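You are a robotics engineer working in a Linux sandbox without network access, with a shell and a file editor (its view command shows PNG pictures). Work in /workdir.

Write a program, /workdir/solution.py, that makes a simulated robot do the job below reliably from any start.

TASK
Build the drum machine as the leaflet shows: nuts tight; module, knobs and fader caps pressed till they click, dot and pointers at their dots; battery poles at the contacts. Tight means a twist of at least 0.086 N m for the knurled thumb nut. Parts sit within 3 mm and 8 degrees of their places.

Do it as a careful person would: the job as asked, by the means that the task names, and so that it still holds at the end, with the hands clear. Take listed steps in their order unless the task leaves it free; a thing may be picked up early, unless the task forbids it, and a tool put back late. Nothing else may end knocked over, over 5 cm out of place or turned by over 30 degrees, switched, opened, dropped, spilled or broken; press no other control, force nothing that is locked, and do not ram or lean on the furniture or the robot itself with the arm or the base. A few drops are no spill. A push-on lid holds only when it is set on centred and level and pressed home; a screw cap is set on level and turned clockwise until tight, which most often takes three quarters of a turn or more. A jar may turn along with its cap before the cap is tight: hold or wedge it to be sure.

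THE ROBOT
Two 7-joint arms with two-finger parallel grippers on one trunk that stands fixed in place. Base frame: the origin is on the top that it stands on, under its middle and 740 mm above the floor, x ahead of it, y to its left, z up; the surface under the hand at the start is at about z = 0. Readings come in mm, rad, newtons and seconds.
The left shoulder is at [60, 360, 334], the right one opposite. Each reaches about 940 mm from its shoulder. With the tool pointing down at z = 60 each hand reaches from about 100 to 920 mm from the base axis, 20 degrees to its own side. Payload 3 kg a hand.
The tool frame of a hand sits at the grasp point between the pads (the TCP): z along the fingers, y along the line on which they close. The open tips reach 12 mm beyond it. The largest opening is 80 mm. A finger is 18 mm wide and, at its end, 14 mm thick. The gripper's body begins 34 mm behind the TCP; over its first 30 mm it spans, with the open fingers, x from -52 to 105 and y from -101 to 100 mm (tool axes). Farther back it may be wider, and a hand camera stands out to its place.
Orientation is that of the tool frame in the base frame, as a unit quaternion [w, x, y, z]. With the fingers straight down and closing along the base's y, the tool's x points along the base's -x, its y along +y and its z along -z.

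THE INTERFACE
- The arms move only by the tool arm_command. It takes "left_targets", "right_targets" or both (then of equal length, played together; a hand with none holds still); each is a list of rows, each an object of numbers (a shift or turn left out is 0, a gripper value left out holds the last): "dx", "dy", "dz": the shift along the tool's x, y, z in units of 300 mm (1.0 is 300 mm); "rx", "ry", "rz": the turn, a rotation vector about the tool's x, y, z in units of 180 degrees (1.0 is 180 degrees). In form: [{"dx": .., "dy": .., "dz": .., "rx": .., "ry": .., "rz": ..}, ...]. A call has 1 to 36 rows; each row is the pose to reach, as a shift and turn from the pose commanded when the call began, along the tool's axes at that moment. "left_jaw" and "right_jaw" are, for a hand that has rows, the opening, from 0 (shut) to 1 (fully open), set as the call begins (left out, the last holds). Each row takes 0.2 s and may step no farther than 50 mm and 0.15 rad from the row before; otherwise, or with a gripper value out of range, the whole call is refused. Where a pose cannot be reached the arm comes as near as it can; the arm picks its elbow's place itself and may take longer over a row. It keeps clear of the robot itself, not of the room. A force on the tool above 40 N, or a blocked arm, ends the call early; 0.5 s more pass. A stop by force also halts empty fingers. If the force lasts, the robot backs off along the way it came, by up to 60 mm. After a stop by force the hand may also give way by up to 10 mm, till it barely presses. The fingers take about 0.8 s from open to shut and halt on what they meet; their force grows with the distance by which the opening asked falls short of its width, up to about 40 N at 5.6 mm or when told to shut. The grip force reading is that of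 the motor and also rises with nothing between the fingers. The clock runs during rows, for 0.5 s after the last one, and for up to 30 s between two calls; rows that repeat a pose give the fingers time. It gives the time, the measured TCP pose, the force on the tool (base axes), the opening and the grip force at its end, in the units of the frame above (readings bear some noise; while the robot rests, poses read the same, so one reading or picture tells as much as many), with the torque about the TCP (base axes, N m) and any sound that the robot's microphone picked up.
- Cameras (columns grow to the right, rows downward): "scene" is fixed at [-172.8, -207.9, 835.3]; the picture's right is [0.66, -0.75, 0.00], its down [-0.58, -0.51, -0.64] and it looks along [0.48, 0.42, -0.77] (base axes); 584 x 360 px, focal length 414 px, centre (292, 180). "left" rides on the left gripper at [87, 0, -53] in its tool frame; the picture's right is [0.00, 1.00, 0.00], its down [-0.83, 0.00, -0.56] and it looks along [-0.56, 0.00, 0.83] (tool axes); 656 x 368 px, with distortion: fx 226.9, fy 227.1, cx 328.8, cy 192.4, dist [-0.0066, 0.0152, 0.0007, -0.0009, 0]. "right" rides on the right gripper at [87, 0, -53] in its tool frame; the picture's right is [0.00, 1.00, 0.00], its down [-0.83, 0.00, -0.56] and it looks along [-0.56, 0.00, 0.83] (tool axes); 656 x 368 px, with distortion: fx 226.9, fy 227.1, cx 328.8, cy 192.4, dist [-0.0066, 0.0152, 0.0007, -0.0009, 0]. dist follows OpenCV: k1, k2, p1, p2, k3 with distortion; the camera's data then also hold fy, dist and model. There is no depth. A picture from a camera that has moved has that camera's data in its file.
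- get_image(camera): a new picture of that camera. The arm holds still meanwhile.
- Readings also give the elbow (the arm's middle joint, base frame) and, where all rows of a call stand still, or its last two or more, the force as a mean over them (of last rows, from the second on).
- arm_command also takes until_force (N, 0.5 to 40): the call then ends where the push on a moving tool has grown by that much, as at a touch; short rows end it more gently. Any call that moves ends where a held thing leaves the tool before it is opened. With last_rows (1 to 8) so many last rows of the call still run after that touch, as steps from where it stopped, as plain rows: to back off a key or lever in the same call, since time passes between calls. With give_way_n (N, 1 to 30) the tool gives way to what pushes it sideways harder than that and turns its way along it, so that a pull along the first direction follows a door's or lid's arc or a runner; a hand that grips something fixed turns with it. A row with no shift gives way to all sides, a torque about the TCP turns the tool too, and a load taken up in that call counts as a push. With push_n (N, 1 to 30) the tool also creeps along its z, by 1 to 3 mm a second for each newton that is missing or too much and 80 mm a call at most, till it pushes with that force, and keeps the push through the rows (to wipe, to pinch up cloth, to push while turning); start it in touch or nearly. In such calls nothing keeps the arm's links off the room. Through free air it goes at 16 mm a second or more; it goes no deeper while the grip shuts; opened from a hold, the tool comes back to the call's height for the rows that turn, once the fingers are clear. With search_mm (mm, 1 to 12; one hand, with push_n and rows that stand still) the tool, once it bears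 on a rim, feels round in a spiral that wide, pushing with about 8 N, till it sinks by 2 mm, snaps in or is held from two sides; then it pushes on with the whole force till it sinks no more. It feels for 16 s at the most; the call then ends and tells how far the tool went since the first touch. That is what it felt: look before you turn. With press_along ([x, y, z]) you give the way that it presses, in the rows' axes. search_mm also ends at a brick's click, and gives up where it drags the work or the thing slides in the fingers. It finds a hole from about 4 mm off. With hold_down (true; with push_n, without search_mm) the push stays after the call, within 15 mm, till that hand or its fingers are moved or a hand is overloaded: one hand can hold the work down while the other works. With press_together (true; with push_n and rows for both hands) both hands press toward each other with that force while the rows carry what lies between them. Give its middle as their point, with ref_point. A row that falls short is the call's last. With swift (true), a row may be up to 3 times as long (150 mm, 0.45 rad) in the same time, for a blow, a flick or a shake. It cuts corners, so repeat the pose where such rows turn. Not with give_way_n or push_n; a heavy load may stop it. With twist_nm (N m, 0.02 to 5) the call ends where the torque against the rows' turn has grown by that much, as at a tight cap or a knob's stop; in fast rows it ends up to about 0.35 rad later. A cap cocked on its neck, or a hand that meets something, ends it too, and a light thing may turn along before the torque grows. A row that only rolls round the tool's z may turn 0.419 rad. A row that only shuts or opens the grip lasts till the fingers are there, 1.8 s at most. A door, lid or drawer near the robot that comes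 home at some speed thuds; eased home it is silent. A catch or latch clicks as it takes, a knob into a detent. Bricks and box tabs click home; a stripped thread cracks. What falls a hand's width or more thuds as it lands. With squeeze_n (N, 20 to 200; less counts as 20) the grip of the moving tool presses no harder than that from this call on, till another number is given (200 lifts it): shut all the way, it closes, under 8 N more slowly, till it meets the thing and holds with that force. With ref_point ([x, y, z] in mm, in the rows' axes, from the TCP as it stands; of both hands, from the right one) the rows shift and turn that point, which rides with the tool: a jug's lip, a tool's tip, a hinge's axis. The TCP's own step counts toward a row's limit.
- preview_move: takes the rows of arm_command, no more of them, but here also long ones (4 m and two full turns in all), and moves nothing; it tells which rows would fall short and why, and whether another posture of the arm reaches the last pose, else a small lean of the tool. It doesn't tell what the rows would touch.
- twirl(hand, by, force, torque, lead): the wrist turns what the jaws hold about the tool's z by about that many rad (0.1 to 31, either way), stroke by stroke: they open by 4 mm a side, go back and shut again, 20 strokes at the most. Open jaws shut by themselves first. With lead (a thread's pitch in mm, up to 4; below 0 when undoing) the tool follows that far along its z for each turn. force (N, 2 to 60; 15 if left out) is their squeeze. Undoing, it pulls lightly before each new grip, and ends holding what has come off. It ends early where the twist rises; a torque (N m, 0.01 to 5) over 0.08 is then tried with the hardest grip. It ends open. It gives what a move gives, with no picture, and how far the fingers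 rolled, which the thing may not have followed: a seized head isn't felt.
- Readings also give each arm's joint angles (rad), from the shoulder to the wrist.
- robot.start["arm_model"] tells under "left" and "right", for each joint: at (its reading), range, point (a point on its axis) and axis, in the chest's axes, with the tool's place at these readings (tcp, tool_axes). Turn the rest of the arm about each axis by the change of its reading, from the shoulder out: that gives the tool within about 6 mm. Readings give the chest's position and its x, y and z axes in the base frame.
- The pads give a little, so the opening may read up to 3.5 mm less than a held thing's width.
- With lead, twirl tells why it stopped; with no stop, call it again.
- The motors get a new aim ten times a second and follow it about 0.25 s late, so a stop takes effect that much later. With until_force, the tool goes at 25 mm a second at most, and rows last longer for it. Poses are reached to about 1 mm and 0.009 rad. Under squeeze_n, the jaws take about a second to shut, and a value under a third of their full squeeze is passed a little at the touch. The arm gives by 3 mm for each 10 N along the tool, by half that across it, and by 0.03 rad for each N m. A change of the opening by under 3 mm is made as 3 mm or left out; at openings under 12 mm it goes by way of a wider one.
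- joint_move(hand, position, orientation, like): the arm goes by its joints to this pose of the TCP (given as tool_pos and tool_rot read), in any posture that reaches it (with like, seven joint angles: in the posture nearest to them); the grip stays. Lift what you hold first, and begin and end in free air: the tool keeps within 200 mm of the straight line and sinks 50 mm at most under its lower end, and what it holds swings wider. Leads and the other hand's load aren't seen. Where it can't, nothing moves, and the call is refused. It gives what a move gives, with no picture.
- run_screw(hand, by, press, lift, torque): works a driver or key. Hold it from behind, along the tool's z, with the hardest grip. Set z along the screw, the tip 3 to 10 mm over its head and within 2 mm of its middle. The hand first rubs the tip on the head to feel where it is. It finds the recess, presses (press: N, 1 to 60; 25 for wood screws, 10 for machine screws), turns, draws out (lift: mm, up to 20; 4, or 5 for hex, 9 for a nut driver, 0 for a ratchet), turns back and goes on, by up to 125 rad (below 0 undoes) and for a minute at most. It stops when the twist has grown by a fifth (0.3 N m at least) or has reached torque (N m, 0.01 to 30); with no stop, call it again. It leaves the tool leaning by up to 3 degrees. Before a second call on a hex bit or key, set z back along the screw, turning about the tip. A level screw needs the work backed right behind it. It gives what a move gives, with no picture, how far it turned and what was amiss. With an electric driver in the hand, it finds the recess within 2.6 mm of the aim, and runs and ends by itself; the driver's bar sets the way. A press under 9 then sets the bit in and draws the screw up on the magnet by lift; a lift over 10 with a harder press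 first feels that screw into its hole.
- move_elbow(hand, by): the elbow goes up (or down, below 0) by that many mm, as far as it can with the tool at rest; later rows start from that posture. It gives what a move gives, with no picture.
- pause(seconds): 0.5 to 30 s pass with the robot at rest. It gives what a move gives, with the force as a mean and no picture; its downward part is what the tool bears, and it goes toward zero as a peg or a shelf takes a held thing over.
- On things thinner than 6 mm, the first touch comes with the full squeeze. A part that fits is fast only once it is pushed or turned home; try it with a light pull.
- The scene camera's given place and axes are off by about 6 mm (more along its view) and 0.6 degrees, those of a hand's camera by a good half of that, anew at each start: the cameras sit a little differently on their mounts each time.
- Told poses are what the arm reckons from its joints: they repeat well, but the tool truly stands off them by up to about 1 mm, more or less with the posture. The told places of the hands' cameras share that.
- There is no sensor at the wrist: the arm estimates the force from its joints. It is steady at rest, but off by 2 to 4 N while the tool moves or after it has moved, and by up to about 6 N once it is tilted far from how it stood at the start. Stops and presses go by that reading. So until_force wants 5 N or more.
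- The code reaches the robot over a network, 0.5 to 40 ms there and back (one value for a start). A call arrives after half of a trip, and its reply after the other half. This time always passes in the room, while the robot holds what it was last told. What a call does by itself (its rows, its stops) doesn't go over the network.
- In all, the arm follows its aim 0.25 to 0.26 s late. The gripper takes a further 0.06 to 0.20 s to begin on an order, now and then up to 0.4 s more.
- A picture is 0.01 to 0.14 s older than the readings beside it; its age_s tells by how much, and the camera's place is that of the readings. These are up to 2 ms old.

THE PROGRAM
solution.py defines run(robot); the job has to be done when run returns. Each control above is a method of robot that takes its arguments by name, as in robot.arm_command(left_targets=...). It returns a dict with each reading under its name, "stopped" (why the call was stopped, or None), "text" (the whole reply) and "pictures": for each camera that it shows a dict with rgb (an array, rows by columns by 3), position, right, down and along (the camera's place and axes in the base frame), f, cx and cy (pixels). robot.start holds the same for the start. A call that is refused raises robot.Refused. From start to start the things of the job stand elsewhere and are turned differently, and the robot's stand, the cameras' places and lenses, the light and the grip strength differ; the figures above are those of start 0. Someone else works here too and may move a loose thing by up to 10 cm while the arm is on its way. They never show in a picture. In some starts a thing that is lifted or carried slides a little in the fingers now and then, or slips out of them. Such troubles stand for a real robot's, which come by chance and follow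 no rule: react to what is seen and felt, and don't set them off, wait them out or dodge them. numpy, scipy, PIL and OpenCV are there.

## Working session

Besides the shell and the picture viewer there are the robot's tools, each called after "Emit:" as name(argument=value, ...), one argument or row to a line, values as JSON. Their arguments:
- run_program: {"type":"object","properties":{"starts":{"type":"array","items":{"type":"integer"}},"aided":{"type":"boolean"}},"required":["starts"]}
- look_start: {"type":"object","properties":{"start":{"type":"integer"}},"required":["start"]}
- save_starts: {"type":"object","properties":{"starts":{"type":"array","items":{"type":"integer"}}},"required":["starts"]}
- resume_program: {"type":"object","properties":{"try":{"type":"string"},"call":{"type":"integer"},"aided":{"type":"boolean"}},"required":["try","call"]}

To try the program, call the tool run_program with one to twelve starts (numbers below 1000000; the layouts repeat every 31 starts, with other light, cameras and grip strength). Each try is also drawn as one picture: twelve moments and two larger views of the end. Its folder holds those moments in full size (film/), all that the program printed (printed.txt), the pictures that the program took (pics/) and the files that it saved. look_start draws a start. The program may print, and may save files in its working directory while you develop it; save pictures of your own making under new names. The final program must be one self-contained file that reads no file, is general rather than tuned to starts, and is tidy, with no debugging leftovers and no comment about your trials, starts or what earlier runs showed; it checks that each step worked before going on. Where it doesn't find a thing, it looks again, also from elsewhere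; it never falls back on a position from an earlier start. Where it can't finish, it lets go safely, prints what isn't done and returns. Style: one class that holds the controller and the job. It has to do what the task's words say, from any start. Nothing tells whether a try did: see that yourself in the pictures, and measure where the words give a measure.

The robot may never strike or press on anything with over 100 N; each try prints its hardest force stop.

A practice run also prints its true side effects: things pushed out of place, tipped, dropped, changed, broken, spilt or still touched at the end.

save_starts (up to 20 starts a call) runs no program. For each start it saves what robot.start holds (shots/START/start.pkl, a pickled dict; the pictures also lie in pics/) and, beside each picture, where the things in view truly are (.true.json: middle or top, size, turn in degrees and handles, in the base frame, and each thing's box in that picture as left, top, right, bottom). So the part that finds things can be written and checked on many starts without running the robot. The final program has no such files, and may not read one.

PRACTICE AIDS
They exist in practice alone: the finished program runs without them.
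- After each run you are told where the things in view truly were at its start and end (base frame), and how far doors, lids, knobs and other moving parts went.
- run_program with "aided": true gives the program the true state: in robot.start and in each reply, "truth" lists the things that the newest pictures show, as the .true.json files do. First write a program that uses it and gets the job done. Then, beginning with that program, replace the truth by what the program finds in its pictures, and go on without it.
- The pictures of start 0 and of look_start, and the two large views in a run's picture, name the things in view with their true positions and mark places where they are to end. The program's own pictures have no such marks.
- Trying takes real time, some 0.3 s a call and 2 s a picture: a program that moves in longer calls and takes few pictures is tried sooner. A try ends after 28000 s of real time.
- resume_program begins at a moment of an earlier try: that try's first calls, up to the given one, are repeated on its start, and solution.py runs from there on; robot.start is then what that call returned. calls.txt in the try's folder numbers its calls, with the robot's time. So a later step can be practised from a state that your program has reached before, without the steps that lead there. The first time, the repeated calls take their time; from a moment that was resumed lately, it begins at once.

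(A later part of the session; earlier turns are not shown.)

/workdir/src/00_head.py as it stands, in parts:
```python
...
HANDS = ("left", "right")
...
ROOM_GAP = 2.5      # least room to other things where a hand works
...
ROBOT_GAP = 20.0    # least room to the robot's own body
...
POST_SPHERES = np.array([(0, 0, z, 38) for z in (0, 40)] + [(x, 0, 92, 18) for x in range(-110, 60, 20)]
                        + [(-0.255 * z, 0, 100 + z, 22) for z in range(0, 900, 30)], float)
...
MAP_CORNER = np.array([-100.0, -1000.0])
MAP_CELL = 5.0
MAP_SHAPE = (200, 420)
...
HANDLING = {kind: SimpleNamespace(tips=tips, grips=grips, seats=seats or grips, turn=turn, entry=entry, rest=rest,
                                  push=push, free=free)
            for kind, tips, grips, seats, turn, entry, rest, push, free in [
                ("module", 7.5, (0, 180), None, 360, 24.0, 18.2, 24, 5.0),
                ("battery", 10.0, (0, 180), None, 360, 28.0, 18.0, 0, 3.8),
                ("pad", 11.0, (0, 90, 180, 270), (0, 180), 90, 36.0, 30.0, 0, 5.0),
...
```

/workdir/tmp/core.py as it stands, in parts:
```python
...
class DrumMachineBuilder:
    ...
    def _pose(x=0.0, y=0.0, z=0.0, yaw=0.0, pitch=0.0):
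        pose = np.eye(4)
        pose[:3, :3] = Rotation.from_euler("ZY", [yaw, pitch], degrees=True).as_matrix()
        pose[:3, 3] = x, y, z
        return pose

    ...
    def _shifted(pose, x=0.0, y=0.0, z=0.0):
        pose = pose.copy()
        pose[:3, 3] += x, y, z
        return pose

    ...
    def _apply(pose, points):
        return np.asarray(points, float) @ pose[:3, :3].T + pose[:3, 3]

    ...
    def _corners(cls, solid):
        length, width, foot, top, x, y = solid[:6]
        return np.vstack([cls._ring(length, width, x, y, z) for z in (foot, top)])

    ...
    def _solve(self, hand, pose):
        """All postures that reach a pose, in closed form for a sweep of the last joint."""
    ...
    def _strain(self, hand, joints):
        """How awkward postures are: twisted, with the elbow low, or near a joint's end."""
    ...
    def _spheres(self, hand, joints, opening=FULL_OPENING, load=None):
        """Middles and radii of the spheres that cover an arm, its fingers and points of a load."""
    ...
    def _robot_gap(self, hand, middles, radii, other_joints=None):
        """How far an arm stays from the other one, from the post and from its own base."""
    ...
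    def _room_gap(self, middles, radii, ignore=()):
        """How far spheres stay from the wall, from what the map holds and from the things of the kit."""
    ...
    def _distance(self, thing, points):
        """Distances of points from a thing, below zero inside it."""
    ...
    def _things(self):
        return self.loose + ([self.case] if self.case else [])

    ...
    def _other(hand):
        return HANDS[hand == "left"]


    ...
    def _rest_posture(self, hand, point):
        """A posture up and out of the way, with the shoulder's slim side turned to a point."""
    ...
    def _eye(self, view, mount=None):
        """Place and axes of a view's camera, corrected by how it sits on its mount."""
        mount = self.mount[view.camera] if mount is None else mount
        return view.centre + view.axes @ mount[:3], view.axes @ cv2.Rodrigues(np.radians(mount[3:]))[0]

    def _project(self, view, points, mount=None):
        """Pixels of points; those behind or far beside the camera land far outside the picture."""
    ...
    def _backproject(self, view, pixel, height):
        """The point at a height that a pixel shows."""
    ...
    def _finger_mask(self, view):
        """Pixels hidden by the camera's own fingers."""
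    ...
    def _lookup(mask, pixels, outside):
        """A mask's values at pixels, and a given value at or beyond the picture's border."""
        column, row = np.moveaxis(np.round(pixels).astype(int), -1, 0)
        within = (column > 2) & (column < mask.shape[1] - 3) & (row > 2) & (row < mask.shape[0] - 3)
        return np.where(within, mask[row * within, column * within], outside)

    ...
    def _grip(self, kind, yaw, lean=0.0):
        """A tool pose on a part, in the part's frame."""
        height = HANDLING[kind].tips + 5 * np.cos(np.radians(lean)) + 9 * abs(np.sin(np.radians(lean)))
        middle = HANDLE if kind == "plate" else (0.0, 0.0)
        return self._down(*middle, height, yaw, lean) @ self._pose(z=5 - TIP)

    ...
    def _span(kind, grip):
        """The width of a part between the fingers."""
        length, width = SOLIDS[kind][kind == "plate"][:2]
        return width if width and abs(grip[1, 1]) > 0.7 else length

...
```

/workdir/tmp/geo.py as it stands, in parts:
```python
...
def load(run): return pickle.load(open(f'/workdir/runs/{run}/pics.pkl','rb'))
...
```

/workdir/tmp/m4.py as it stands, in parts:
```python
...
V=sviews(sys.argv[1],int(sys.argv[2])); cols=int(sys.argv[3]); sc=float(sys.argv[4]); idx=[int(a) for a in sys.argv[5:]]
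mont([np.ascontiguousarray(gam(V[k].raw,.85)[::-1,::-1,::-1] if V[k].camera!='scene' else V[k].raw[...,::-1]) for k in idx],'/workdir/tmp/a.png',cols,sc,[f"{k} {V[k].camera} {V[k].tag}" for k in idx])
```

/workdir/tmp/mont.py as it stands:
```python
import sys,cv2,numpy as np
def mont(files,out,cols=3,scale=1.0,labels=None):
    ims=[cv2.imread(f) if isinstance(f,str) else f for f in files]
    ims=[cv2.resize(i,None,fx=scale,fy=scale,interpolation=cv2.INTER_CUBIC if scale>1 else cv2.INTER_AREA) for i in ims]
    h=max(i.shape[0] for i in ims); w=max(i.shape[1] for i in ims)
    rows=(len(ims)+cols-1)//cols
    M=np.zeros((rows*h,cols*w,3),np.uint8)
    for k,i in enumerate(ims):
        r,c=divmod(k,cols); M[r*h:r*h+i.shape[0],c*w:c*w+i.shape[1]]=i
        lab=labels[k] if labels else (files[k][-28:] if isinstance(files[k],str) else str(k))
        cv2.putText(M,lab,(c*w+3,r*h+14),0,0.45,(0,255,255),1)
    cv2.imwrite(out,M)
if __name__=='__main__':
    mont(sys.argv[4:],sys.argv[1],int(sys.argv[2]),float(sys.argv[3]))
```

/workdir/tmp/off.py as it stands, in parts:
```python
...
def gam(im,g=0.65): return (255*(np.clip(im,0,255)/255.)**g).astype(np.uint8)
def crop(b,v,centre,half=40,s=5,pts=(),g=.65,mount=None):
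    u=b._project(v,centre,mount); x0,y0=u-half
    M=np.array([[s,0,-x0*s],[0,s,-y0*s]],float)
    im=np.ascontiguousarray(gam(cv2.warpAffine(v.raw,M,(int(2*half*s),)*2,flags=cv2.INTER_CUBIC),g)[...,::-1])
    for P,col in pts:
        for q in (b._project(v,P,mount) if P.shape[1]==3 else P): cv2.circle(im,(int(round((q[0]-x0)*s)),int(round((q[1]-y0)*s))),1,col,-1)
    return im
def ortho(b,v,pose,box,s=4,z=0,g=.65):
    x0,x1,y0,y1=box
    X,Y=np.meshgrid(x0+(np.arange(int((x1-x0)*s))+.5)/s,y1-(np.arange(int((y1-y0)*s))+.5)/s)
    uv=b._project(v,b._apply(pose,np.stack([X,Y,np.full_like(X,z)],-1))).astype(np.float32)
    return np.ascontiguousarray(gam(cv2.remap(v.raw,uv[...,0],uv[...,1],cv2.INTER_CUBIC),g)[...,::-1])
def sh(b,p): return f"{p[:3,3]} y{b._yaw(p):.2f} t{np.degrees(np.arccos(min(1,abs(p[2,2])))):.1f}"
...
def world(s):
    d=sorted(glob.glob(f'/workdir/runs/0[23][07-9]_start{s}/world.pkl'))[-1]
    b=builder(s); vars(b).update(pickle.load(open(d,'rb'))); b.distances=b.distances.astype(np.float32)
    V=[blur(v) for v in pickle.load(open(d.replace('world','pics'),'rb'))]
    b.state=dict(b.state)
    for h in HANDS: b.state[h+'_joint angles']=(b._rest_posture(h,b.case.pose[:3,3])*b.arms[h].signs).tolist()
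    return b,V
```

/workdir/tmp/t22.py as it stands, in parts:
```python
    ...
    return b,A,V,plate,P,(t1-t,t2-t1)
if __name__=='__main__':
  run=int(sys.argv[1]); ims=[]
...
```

```bash
cd /workdir/tmp && cat > why.py <<'EOF'
from off import *
NAMES=['sh']*2+['up']*2+['elb']*2+['fore']*2+['wr4']*2+['wr5']+['l7']*3+['body']*5+['end']*4+['box','camarm','cam']+['tip','tip','fin','fin2']*2
def why(b,hand,pose,opening,ignore):
    q=b._solve(hand,pose)
    if not len(q): return 'noIK'
    q=q[np.argsort(b._strain(hand,q))]; q=np.vstack([q[:2],q[2::4]])[:60]
    m,r=b._spheres(hand,q,opening); oj=b._rest_posture(b._other(hand),pose[:3,3])
    rob=b._robot_gap(hand,m,r,oj); room=b._room_gap(m,r,ignore)
    k=np.argmax(np.minimum(rob-ROBOT_GAP,room-ROOM_GAP)-1e-3*np.arange(len(q)))
    def worst(f):
        v=[]
        for i in range(4,len(r)):
            rr=np.full(len(r),-500.); rr[i]=r[i]; v.append(f(m[k:k+1],rr)[0])
        return NAMES[4+int(np.argmin(v))]
    sv=b.distances; b.distances=np.full_like(sv,999); thing=b._room_gap(m[k:k+1],r,ignore)[0]; b.distances=sv
    return f"rob {rob[k]:.0f}{'('+worst(lambda m,r:b._robot_gap(hand,m,r,oj))+')' if rob[k]<ROBOT_GAP else ''} room {room[k]:.0f}{'('+worst(lambda m,r:b._room_gap(m,r,ignore))+(' thing' if thing<=room[k]+1e-6 else ' map')+')' if room[k]<ROOM_GAP else ''}"
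def patch(b,V,c,half=110,s=2):
    pose=b._pose(*c[:2],0,-90)
    v=max(V[:-4],key=lambda v:v.centre[2]/np.linalg.norm(v.centre-[c[0],c[1],0])*(~b._lookup(b._finger_mask(v),b._project(v,np.array([c[0],c[1],0.])),True)))
    im=ortho(b,v,pose,(-half,half,-half,half),s,0,.8)
    X,Y=np.meshgrid(-half+(np.arange(2*half*s)+.5)/s,half-(np.arange(2*half*s)+.5)/s)
    P=b._apply(pose,np.stack([X,Y,0*X],-1)); ce=np.clip(np.round((P[...,:2]-MAP_CORNER)/MAP_CELL).astype(int),0,np.array(MAP_SHAPE)-1)
    H=b.solid.sum(0)[ce[...,0],ce[...,1]]
    hm=cv2.applyColorMap(np.clip(H*20,0,255).astype(np.uint8),cv2.COLORMAP_TURBO); hm[H==0]=0
    for t in b._things(): hm[np.abs(b._distance(t,P+[0,0,6 if t.kind!='plate' else 1.5]))<.6]=255
    return np.hstack([im,hm])
if __name__=='__main__':
    ims=[];names=[]
    for a in sys.argv[1:]:
        s,x,y=map(int,a.split(',')); b,V=world(s)
        p=min(b.loose,key=lambda p:np.hypot(p.pose[0,3]-x,p.pose[1,3]-y)); print(s,p.kind,p.colour,sh(b,p.pose))
        for h in HANDS:
            out=[]
            for yaw in list(HANDLING[p.kind].grips)[::3 if p.kind=='nut' else 1]:
                g=b._grip(p.kind,yaw); o=b._span(p.kind,g)+12
                out.append(f"{yaw}: {why(b,h,p.pose@g,o,[p])} / {why(b,h,b._shifted(p.pose@g,z=75),o,[p])}")
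            if any('rob' in o for o in out): print('   ',h[0],' | '.join(out))
        ims.append(patch(b,V,p.pose[:3,3])); names.append(a)
    mont(ims,'/workdir/tmp/a.png',2,1.0,names)
EOF
python3 why.py 5,477,200 5,535,-362 1,505,39 7,482,316 7,483,124 10,489,321 13,496,108 15,482,70
```

```text
5 battery orange [477.84 199.8    0.  ] y54.00 t0.0
    l 0: rob 208 room -20(body map) / rob 199 room 2(end map) | 180: rob 208 room -20(body map) / rob 199 room 2(end map)
    r 0: rob 219 room -20(body map) / rob 222 room 2(end map) | 180: rob 219 room -20(body map) / rob 223 room 2(end map)
5 nut yellow [ 535.15 -362.47    0.  ] y-0.00 t0.0
    r 0: rob 225 room -20(body map) / rob 217 room 1(body map) | 90: rob 225 room -20(body map) / rob 216 room -1(body map) | 180: rob 225 room -20(body map) / rob 216 room 1(body map) | 270: rob 225 room -20(body map) / rob 216 room -1(body map)
1 cap orange [504.79  38.75   0.  ] y96.00 t0.0
    l 0: rob 208 room -30(body map) / rob 185 room -30(body map) | 90: rob 240 room -18(cam map) / rob 240 room -18(cam map) | 180: rob 240 room -30(body map) / rob 240 room -30(body map) | 270: rob 240 room -10(box map) / rob 240 room 11
    r 0: rob 243 room -30(body map) / rob 243 room -30(body map) | 90: rob 243 room -18(cam map) / rob 243 room -18(cam map) | 180: rob 202 room -30(body map) / rob 187 room -30(body map) | 270: rob 243 room -10(box map) / rob 243 room 11
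7 module purple [481.89 316.01   0.  ] y48.00 t0.0
    l 0: rob 193 room -20(body map) / rob 184 room 5 | 180: rob 193 room -20(body map) / rob 184 room 5
    r 0: rob 164 room -20(body map) / rob 178 room 5 | 180: rob 164 room -20(body map) / rob 178 room 5
7 cap orange [483.55 123.96   0.  ] y132.00 t0.0
    l 0: rob 236 room -20(body map) / rob 226 room -1(end map) | 90: rob 231 room -18(cam map) / rob 222 room -3(cam map) | 180: rob 232 room -20(body map) / rob 223 room -1(end map) | 270: rob 231 room -15(body map) / rob 222 room 6
    r 0: rob 242 room -20(body map) / rob 244 room -1(end map) | 90: rob 240 room -18(cam map) / rob 241 room -3(cam map) | 180: rob 242 room -20(body map) / rob 243 room -1(end map) | 270: rob 240 room -15(body map) / rob 241 room 6
10 pad red [489.21 320.95  -0.  ] y66.00 t0.0
    l 0: rob 197 room -30(body map) / rob 188 room -14(body map) | 90: rob 202 room -18(cam map) / rob 191 room -18(cam map) | 180: rob 197 room -30(body map) / rob 188 room -14(body map) | 270: rob 197 room -4(body map) / rob 188 room 18
    r 0: noIK / rob 173 room -14(body map) | 90: noIK / rob 175 room -18(cam map) | 180: noIK / rob 173 room -14(body map) | 270: noIK / rob 174 room 18
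13 nut yellow [496.1  108.64   0.  ] y-0.00 t0.0
    l 0: rob 238 room -10(box map) / rob 234 room 11 | 90: rob 228 room -30(body map) / rob 220 room -30(body map) | 180: rob 238 room -18(cam map) / rob 234 room -18(cam map) | 270: rob 238 room -30(body map) / rob 234 room -30(body map)
    r 0: rob 246 room -10(box map) / rob 246 room 11 | 90: rob 246 room -30(body map) / rob 246 room -30(body map) | 180: rob 246 room -18(cam map) / rob 246 room -18(cam map) | 270: rob 236 room -30(body map) / rob 237 room -30(body map)
15 cap orange [481.98  69.9    0.  ] y126.00 t0.0
    l 0: rob 238 room -24(body map) / rob 238 room -5(end map) | 90: rob 239 room -18(cam map) / rob 239 room -7(cam map) | 180: rob 240 room -24(body map) / rob 239 room -5(end map) | 270: rob 239 room -11(body map) / rob 239 room 11
    r 0: rob 245 room -24(body map) / rob 245 room -5(end map) | 90: rob 245 room -18(cam map) / rob 245 room -7(cam map) | 180: rob 245 room -24(body map) / rob 245 room -5(end map) | 270: rob 245 room -11(body map) / rob 245 room 11
```

View /workdir/tmp/a.png

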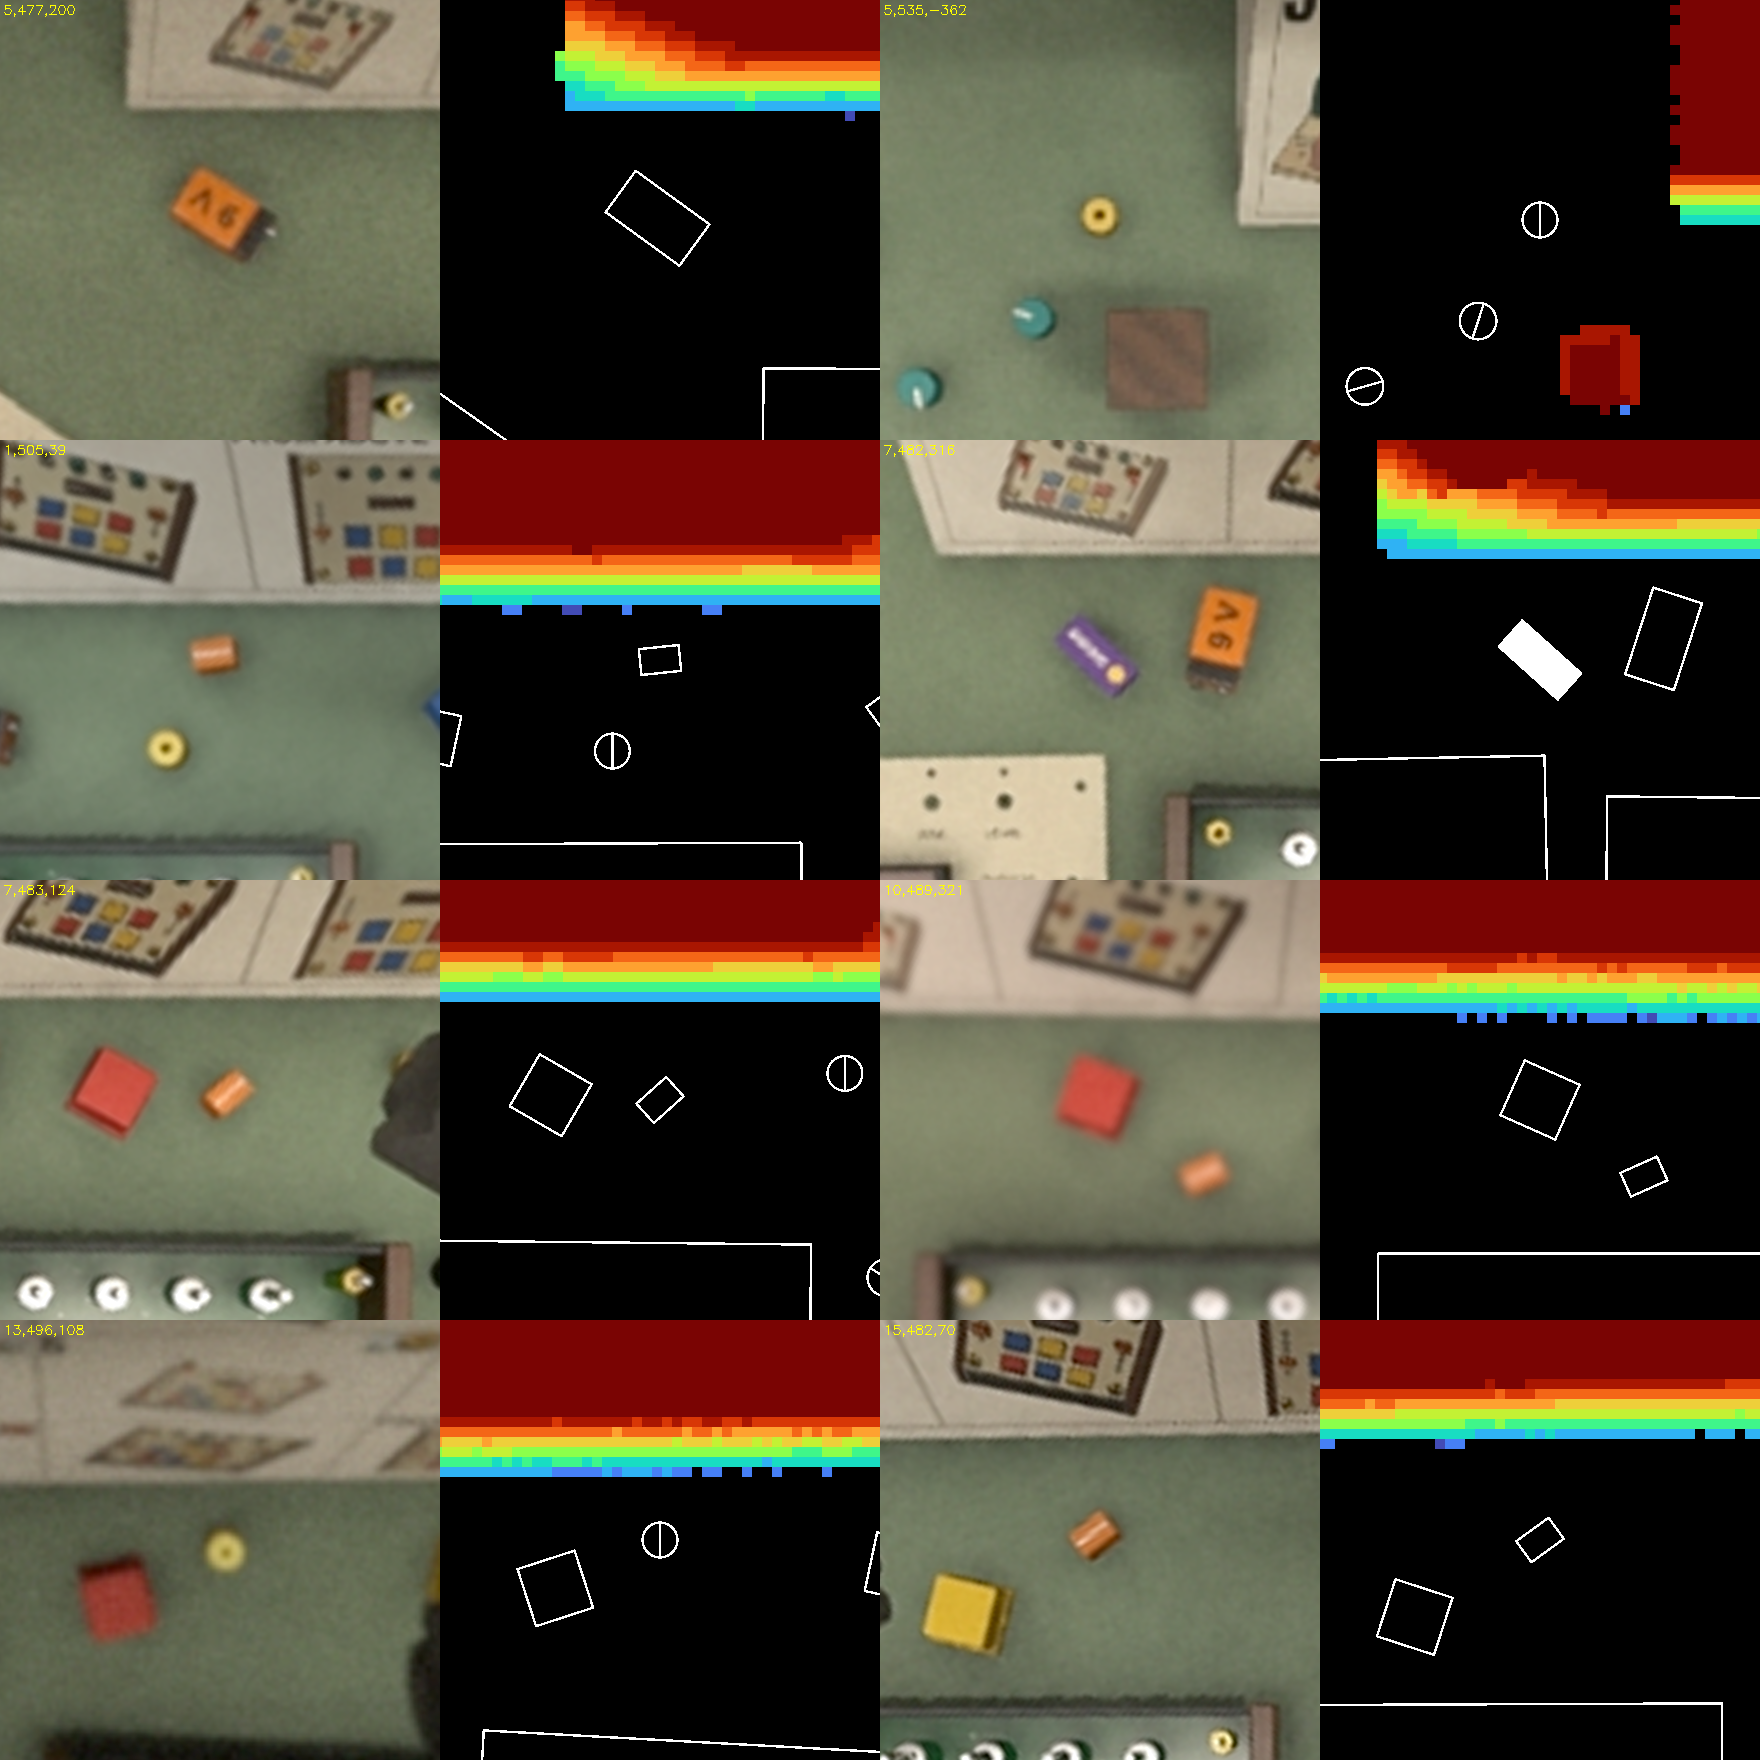

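```bash
cd /workdir/tmp && python3 why.py 6,176,-301 8,157,-498 11,78,49 12,172,255 12,79,-18 13,126,8 14,115,-192 15,112,-210 | sed 's/ room [0-9]* / /g; s/ room [0-9]*$//'
```

```text
6 pad blue [ 176.48 -301.48   -0.  ] y18.00 t0.0
    l 0: rob -45(cam) / rob -41(cam) | 90: rob -38(body) / rob -34(body) | 180: rob 11(box) / rob 15(box) | 270: rob -38(body) / rob -34(body)
    r 0: rob -45(cam) / rob -41(cam) | 90: rob -38(body) / rob -34(body) | 180: rob 11(box) / rob -2(box) | 270: rob -38(body) / rob -34(body)
8 pad red [ 156.57 -498.22   -0.  ] y60.00 t0.0
    r 0: rob 10(body) room -30(body map) / rob 6(body) room 1(fin2 map) | 90: rob 52 room -30(body map) / rob 5(box) room 0(tip map) | 180: rob 10(body) room -30(body map) / rob 6(body) room 1(fin2 map) | 270: rob 7(cam) room -30(body map) / rob 5(cam) room 0(tip map)
11 pad red [77.97 49.51 -0.  ] y36.00 t0.0
    l 0: rob -31(cam) / rob -23(cam) | 90: rob -38(body) / rob -18(body) | 180: rob -9(box) / rob 22 | 270: rob -38(body) / rob -18(body)
    r 0: rob -31(cam) / rob -23(cam) | 90: rob -38(body) / rob -18(body) | 180: rob -9(box) / rob 22 | 270: rob -38(body) / rob -18(body)
12 pad red [172.51 255.33  -0.  ] y30.00 t0.0
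    l 0: rob -11(body) / rob -6(body) | 90: rob 35 room 1(end thing) / rob 3(box) | 180: rob -11(body) / rob -6(body) | 270: rob -16(cam) room 1(end thing) / rob -12(cam)
    r 0: rob -11(body) / rob -6(body) | 90: rob 35 room 1(end thing) / rob 39 | 180: rob -11(body) / rob -6(body) | 270: rob -16(cam) room 1(end thing) / rob -12(cam)
12 pad blue [ 79.43 -18.14  -0.  ] y60.00 t0.0
    l 0: rob -47(body) / rob -18(tip) | 90: rob -35(box) / rob 15(tip) | 180: rob -47(body) / rob -18(tip) | 270: rob -28(camarm) / rob -11(cam)
    r 0: rob -47(body) / rob -18(tip) | 90: rob -35(box) / rob 15(tip) | 180: rob -47(body) / rob -18(tip) | 270: rob -28(camarm) / rob -11(cam)
13 pad red [126.42   8.12  -0.  ] y-0.00 t0.0
    l 0: rob -29(cam) / rob 8(cam) | 90: rob -40(body) room 1(end thing) / rob 12(end) | 180: rob 5(box) / rob 44 | 270: rob -40(body) room 1(end thing) / rob 12(end)
    r 0: rob -29(cam) / rob 8(cam) | 90: rob -40(body) room 1(end thing) / rob 12(end) | 180: rob 5(box) / rob 44 | 270: rob -40(body) room 1(end thing) / rob 12(end)
14 pad yellow [ 114.74 -191.7    -0.  ] y54.00 t0.0
    l 0: rob 7(cam) room -36(l7 map) / rob 11(cam) room -20(body map) | 90: rob 13(body) room -36(l7 map) / rob 17(body) room -20(body map) | 180: rob 59 room -36(l7 map) / rob 63 room -20(body map) | 270: rob 13(body) room -36(l7 map) / rob 17(body) room -20(body map)
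    r 0: rob 7(cam) room -36(l7 map) / rob 9(cam) room -20(body map) | 90: rob 13(body) room -36(l7 map) / rob 9(body) room -20(body map) | 180: rob 59 room -36(l7 map) / rob 9(box) room -20(body map) | 270: rob 13(body) room -36(l7 map) / rob 9(body) room -20(body map)
15 pad blue [ 112.11 -209.87   -0.  ] y6.00 t0.0
    l 0: rob 1(body) room -36(l7 map) / rob 5(body) room -14(body map) | 90: rob -2(cam) room -36(l7 map) / rob 2(cam) room -14(body map) | 180: rob 1(body) room -36(l7 map) / rob 5(body) room -14(body map) | 270: rob 43 room -36(l7 map) / rob 47 room -14(body map)
    r 0: rob 1(body) room -36(l7 map) / rob 4(body) room -14(body map) | 90: rob -2(cam) room -36(l7 map) / rob 2(cam) room -14(body map) | 180: rob 1(body) room -36(l7 map) / rob 3(body) room -14(body map) | 270: rob 43 room -36(l7 map) / rob 3(box) room -14(body map)
```

View /workdir/tmp/a.png

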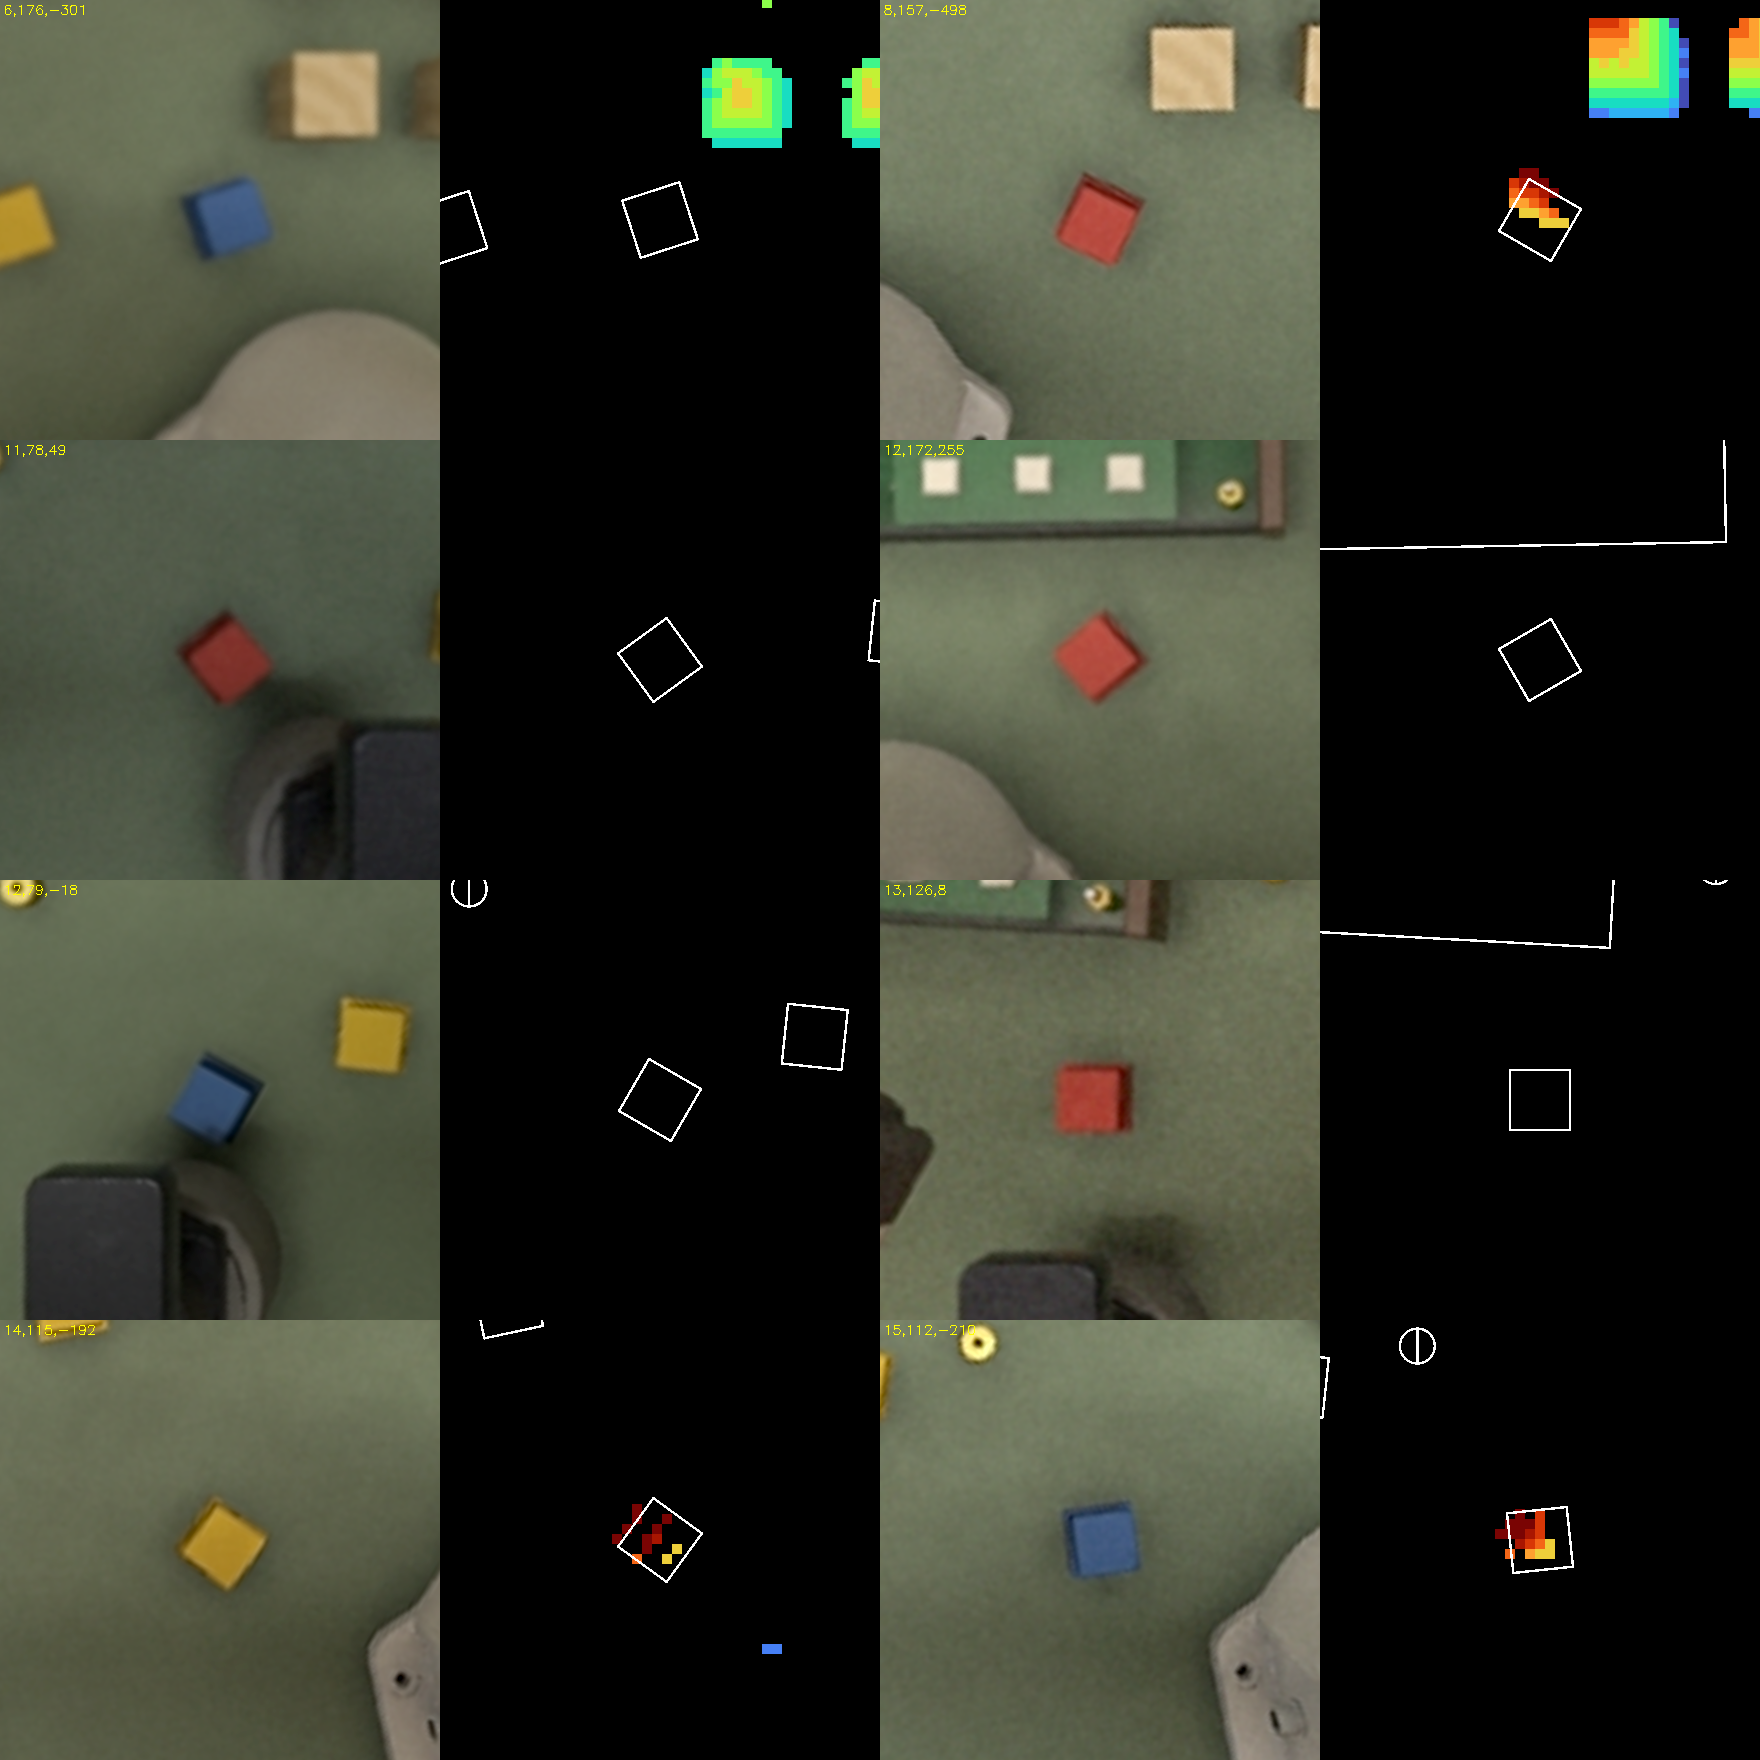

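```bash
cd /workdir/tmp && cat > t25.py <<'EOF'
from off import *
b,V=world(12); ims=[]
def draw(v,S,im,c,half,s):
    u0=b._project(v,c)-half
    for x,y,z,r in S:
        u=(b._project(v,np.array([x,y,z]))-u0)*s; d=np.linalg.norm(v.centre-[x,y,z])
        cv2.circle(im,tuple(int(a) for a in u),int(r/d*v.focal[0]*s),(0,255,255),1)
for k in (4,5,6,7):
    v=V[k]; c=np.array([30,0,50.]); im=crop(b,v,c,75,3,g=.5); draw(v,POST_SPHERES[:14],im,c,75,3); ims.append(im); print(k,v.centre)
for s in (12,11,13,4):
    st=pickle.load(open(f'/workdir/shots/{s}/start.pkl','rb')); p=st['pictures']['scene']; print(s,p['position'])
    im=cv2.resize(gam(p['rgb'],.6)[...,::-1],None,fx=1.25,fy=1.25)[:450]
    ims.append(np.ascontiguousarray(im[:,140:590]))
mont(ims,'/workdir/tmp/a.png',4,1.0,list(map(str,range(8))))
EOF
python3 t25.py; cat mont.py
```

```text
4 [400.8 269.8 441.1]
5 [169.6 159.4 440.9]
6 [ 169.7 -138.8  439.9]
7 [390.8 -58.5 439.9]
12 [-104.6 -272.8  836.2]
11 [ -14.2   67.3 1055.7]
13 [ -89.6  -10.9 1047.7]
4 [-156.5  150.1 1097.6]
import sys,cv2,numpy as np
def mont(files,out,cols=3,scale=1.0,labels=None):
    ims=[cv2.imread(f) if isinstance(f,str) else f for f in files]
    ims=[cv2.resize(i,None,fx=scale,fy=scale,interpolation=cv2.INTER_CUBIC if scale>1 else cv2.INTER_AREA) for i in ims]
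    h=max(i.shape[0] for i in ims); w=max(i.shape[1] for i in ims)
    rows=(len(ims)+cols-1)//cols
    M=np.zeros((rows*h,cols*w,3),np.uint8)
    for k,i in enumerate(ims):
        r,c=divmod(k,cols); M[r*h:r*h+i.shape[0],c*w:c*w+i.shape[1]]=i
        lab=labels[k] if labels else (files[k][-28:] if isinstance(files[k],str) else str(k))
        cv2.putText(M,lab,(c*w+3,r*h+14),0,0.45,(0,255,255),1)
    cv2.imwrite(out,M)
if __name__=='__main__':
    mont(sys.argv[4:],sys.argv[1],int(sys.argv[2]),float(sys.argv[3]))
```

View /workdir/tmp/a.png

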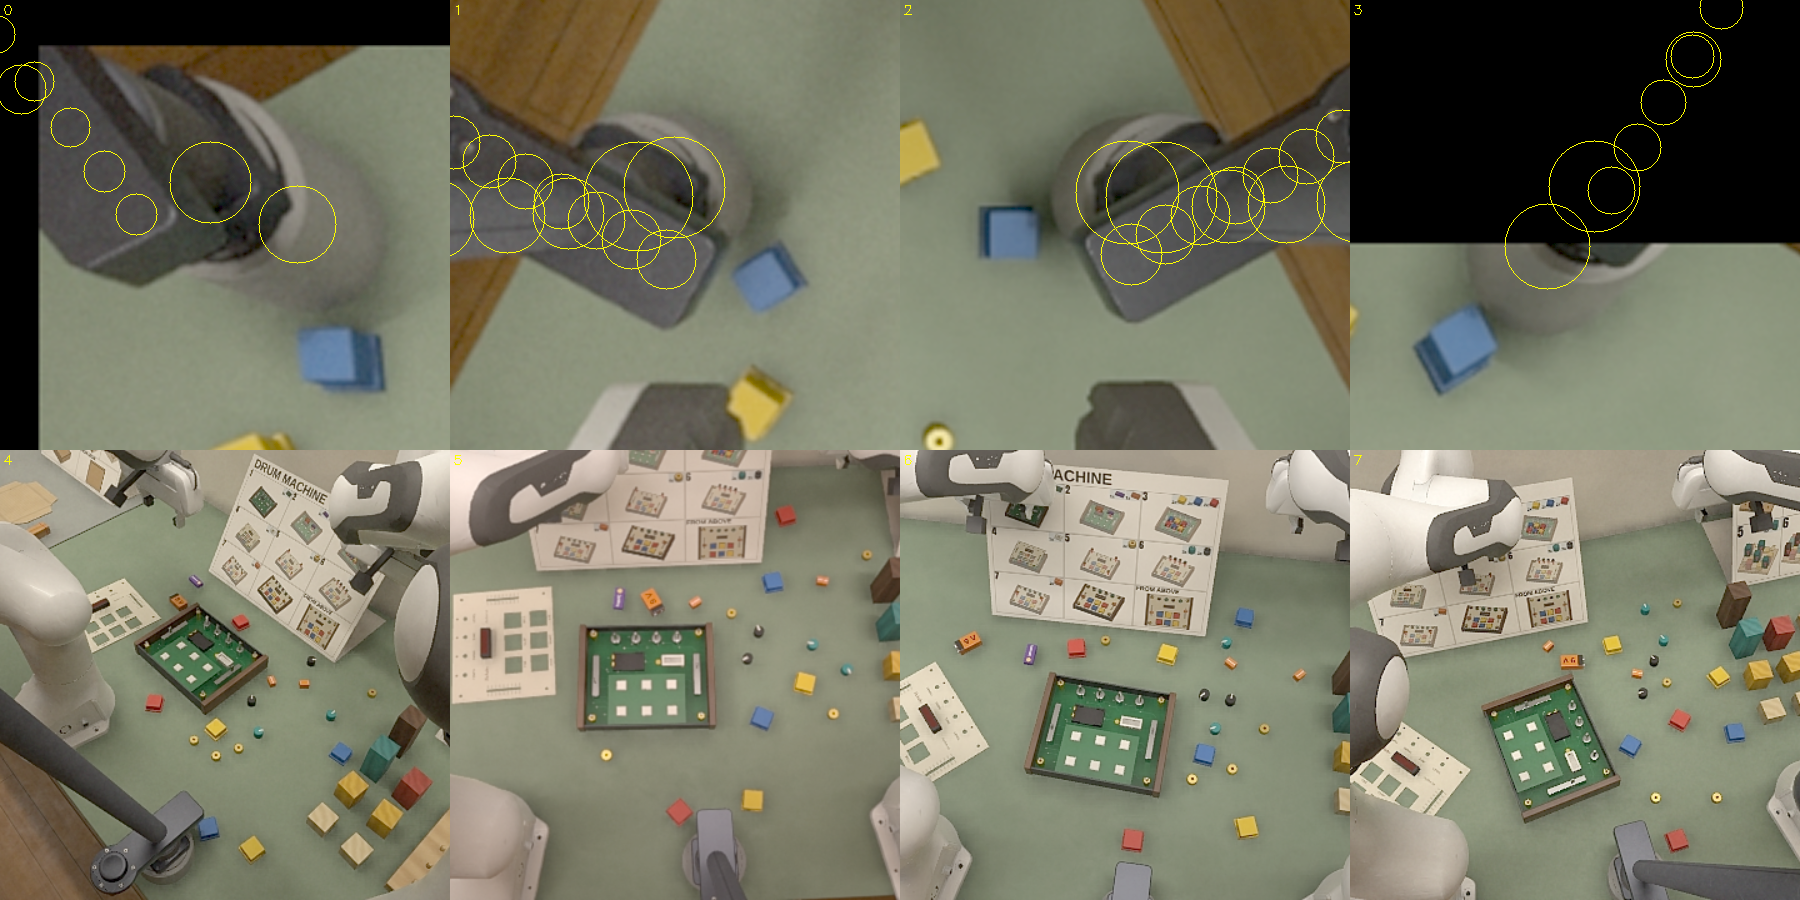

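```bash
cd /workdir/tmp && cat > t26.py <<'EOF'
from off import *
b,V=world(12); c=np.array([30,0,50.])
def ray(k,px,py):
    v=V[k]; u=b._project(v,c)-75+np.array([px,py])/3; p=b._backproject(v,u,0); e=b._eye(v)[0]; d=p-e; return e,d/np.linalg.norm(d)
def tri(*obs):
    A=0;B=0
    for o in obs:
        e,d=ray(*o); M=np.eye(3)-np.outer(d,d); A=A+M; B=B+M@e
    p=np.linalg.solve(A,B); return p,[round(np.linalg.norm(np.cross(p-ray(*o)[0],ray(*o)[1])),1) for o in obs]
print(tri((5,218,329),(6,182,238)))
print(tri((5,268,238),(6,233,322)))
import sys
ims=[]
def draw(v,im,c,half,s,hulls):
    u0=b._project(v,c)-half
    for H in hulls:
        u=((b._project(v,H)-u0)*s).astype(np.int32); cv2.polylines(im,[cv2.convexHull(u)],True,(0,255,255),1)
H=[b._corners((200,58,72,104,-30,0)),b._corners((110,0,0,1,0,0)),b._corners((90,0,40,41,0,0))]
for s,ks in ((12,(4,5,6,7)),(5,(4,5,6,7))):
    b,V=world(s)
    for k in ks:
        v=V[k]; im=crop(b,v,c,75,3,g=.45); draw(v,im,c,75,3,H); ims.append(im)
mont(ims,'/workdir/tmp/a.png',4,1.0,list(map(str,range(8))))
EOF
python3 t26.py; python3 - <<'EOF'
import pickle
st=pickle.load(open('/workdir/shots/12/start.pkl','rb')); print(list(st)); print(st['arm_model'].keys()); print(st['text'][:1500])
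EOF
```

```text
(array([ 71.84, -24.49, 105.37]), [np.float64(0.2), np.float64(0.2)])
(array([ 69.68,  26.71, 102.11]), [np.float64(0.8), np.float64(0.8)])
['stopped', 'text', 'clock', 'left_tool_pos', 'left_tool_rot', 'left_force', 'left_torque', 'left_width', 'left_grip_force', 'left_joint angles', 'left_elbow', 'right_tool_pos', 'right_tool_rot', 'right_force', 'right_torque', 'right_width', 'right_grip_force', 'right_joint angles', 'right_elbow', 'chest position', 'chest axes', 'pictures', 'arm_model']
dict_keys(['left', 'right'])
clock: 0.0
left_tool_pos: [352.5, 406.2, 307.6]
left_tool_rot: [-0.001, 0.0, 1.0, 0.001]
left_force: [0.0, 0.0, 0.0]
left_torque: [0.0, 0.0, 0.0]
left_width: 80.0
left_grip_force: 0.0
left_joint angles: [0.042, -0.824, -0.192, 2.84, -0.159, 1.122, -0.021]
left_elbow: [-115.9, 383.1, 608.0]
right_tool_pos: [519.6, 8.3, 273.2]
right_tool_rot: [0.0, 0.0, 1.0, 0.0]
right_force: [0.0, 0.0, 0.0]
right_torque: [0.0, 0.0, 0.0]
right_width: 80.0
right_grip_force: 0.1
right_joint angles: [0.599, 0.182, 0.08, 1.993, -0.017, 0.969, 0.688]
right_elbow: [170.1, -277.0, 629.9]
chest position: [-0.0, -0.2, 333.9]
chest axes: [[1.0, 0.0, 0.0], [0.0, 1.0, 0.0], [0.0, 0.0, 1.0]]
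```

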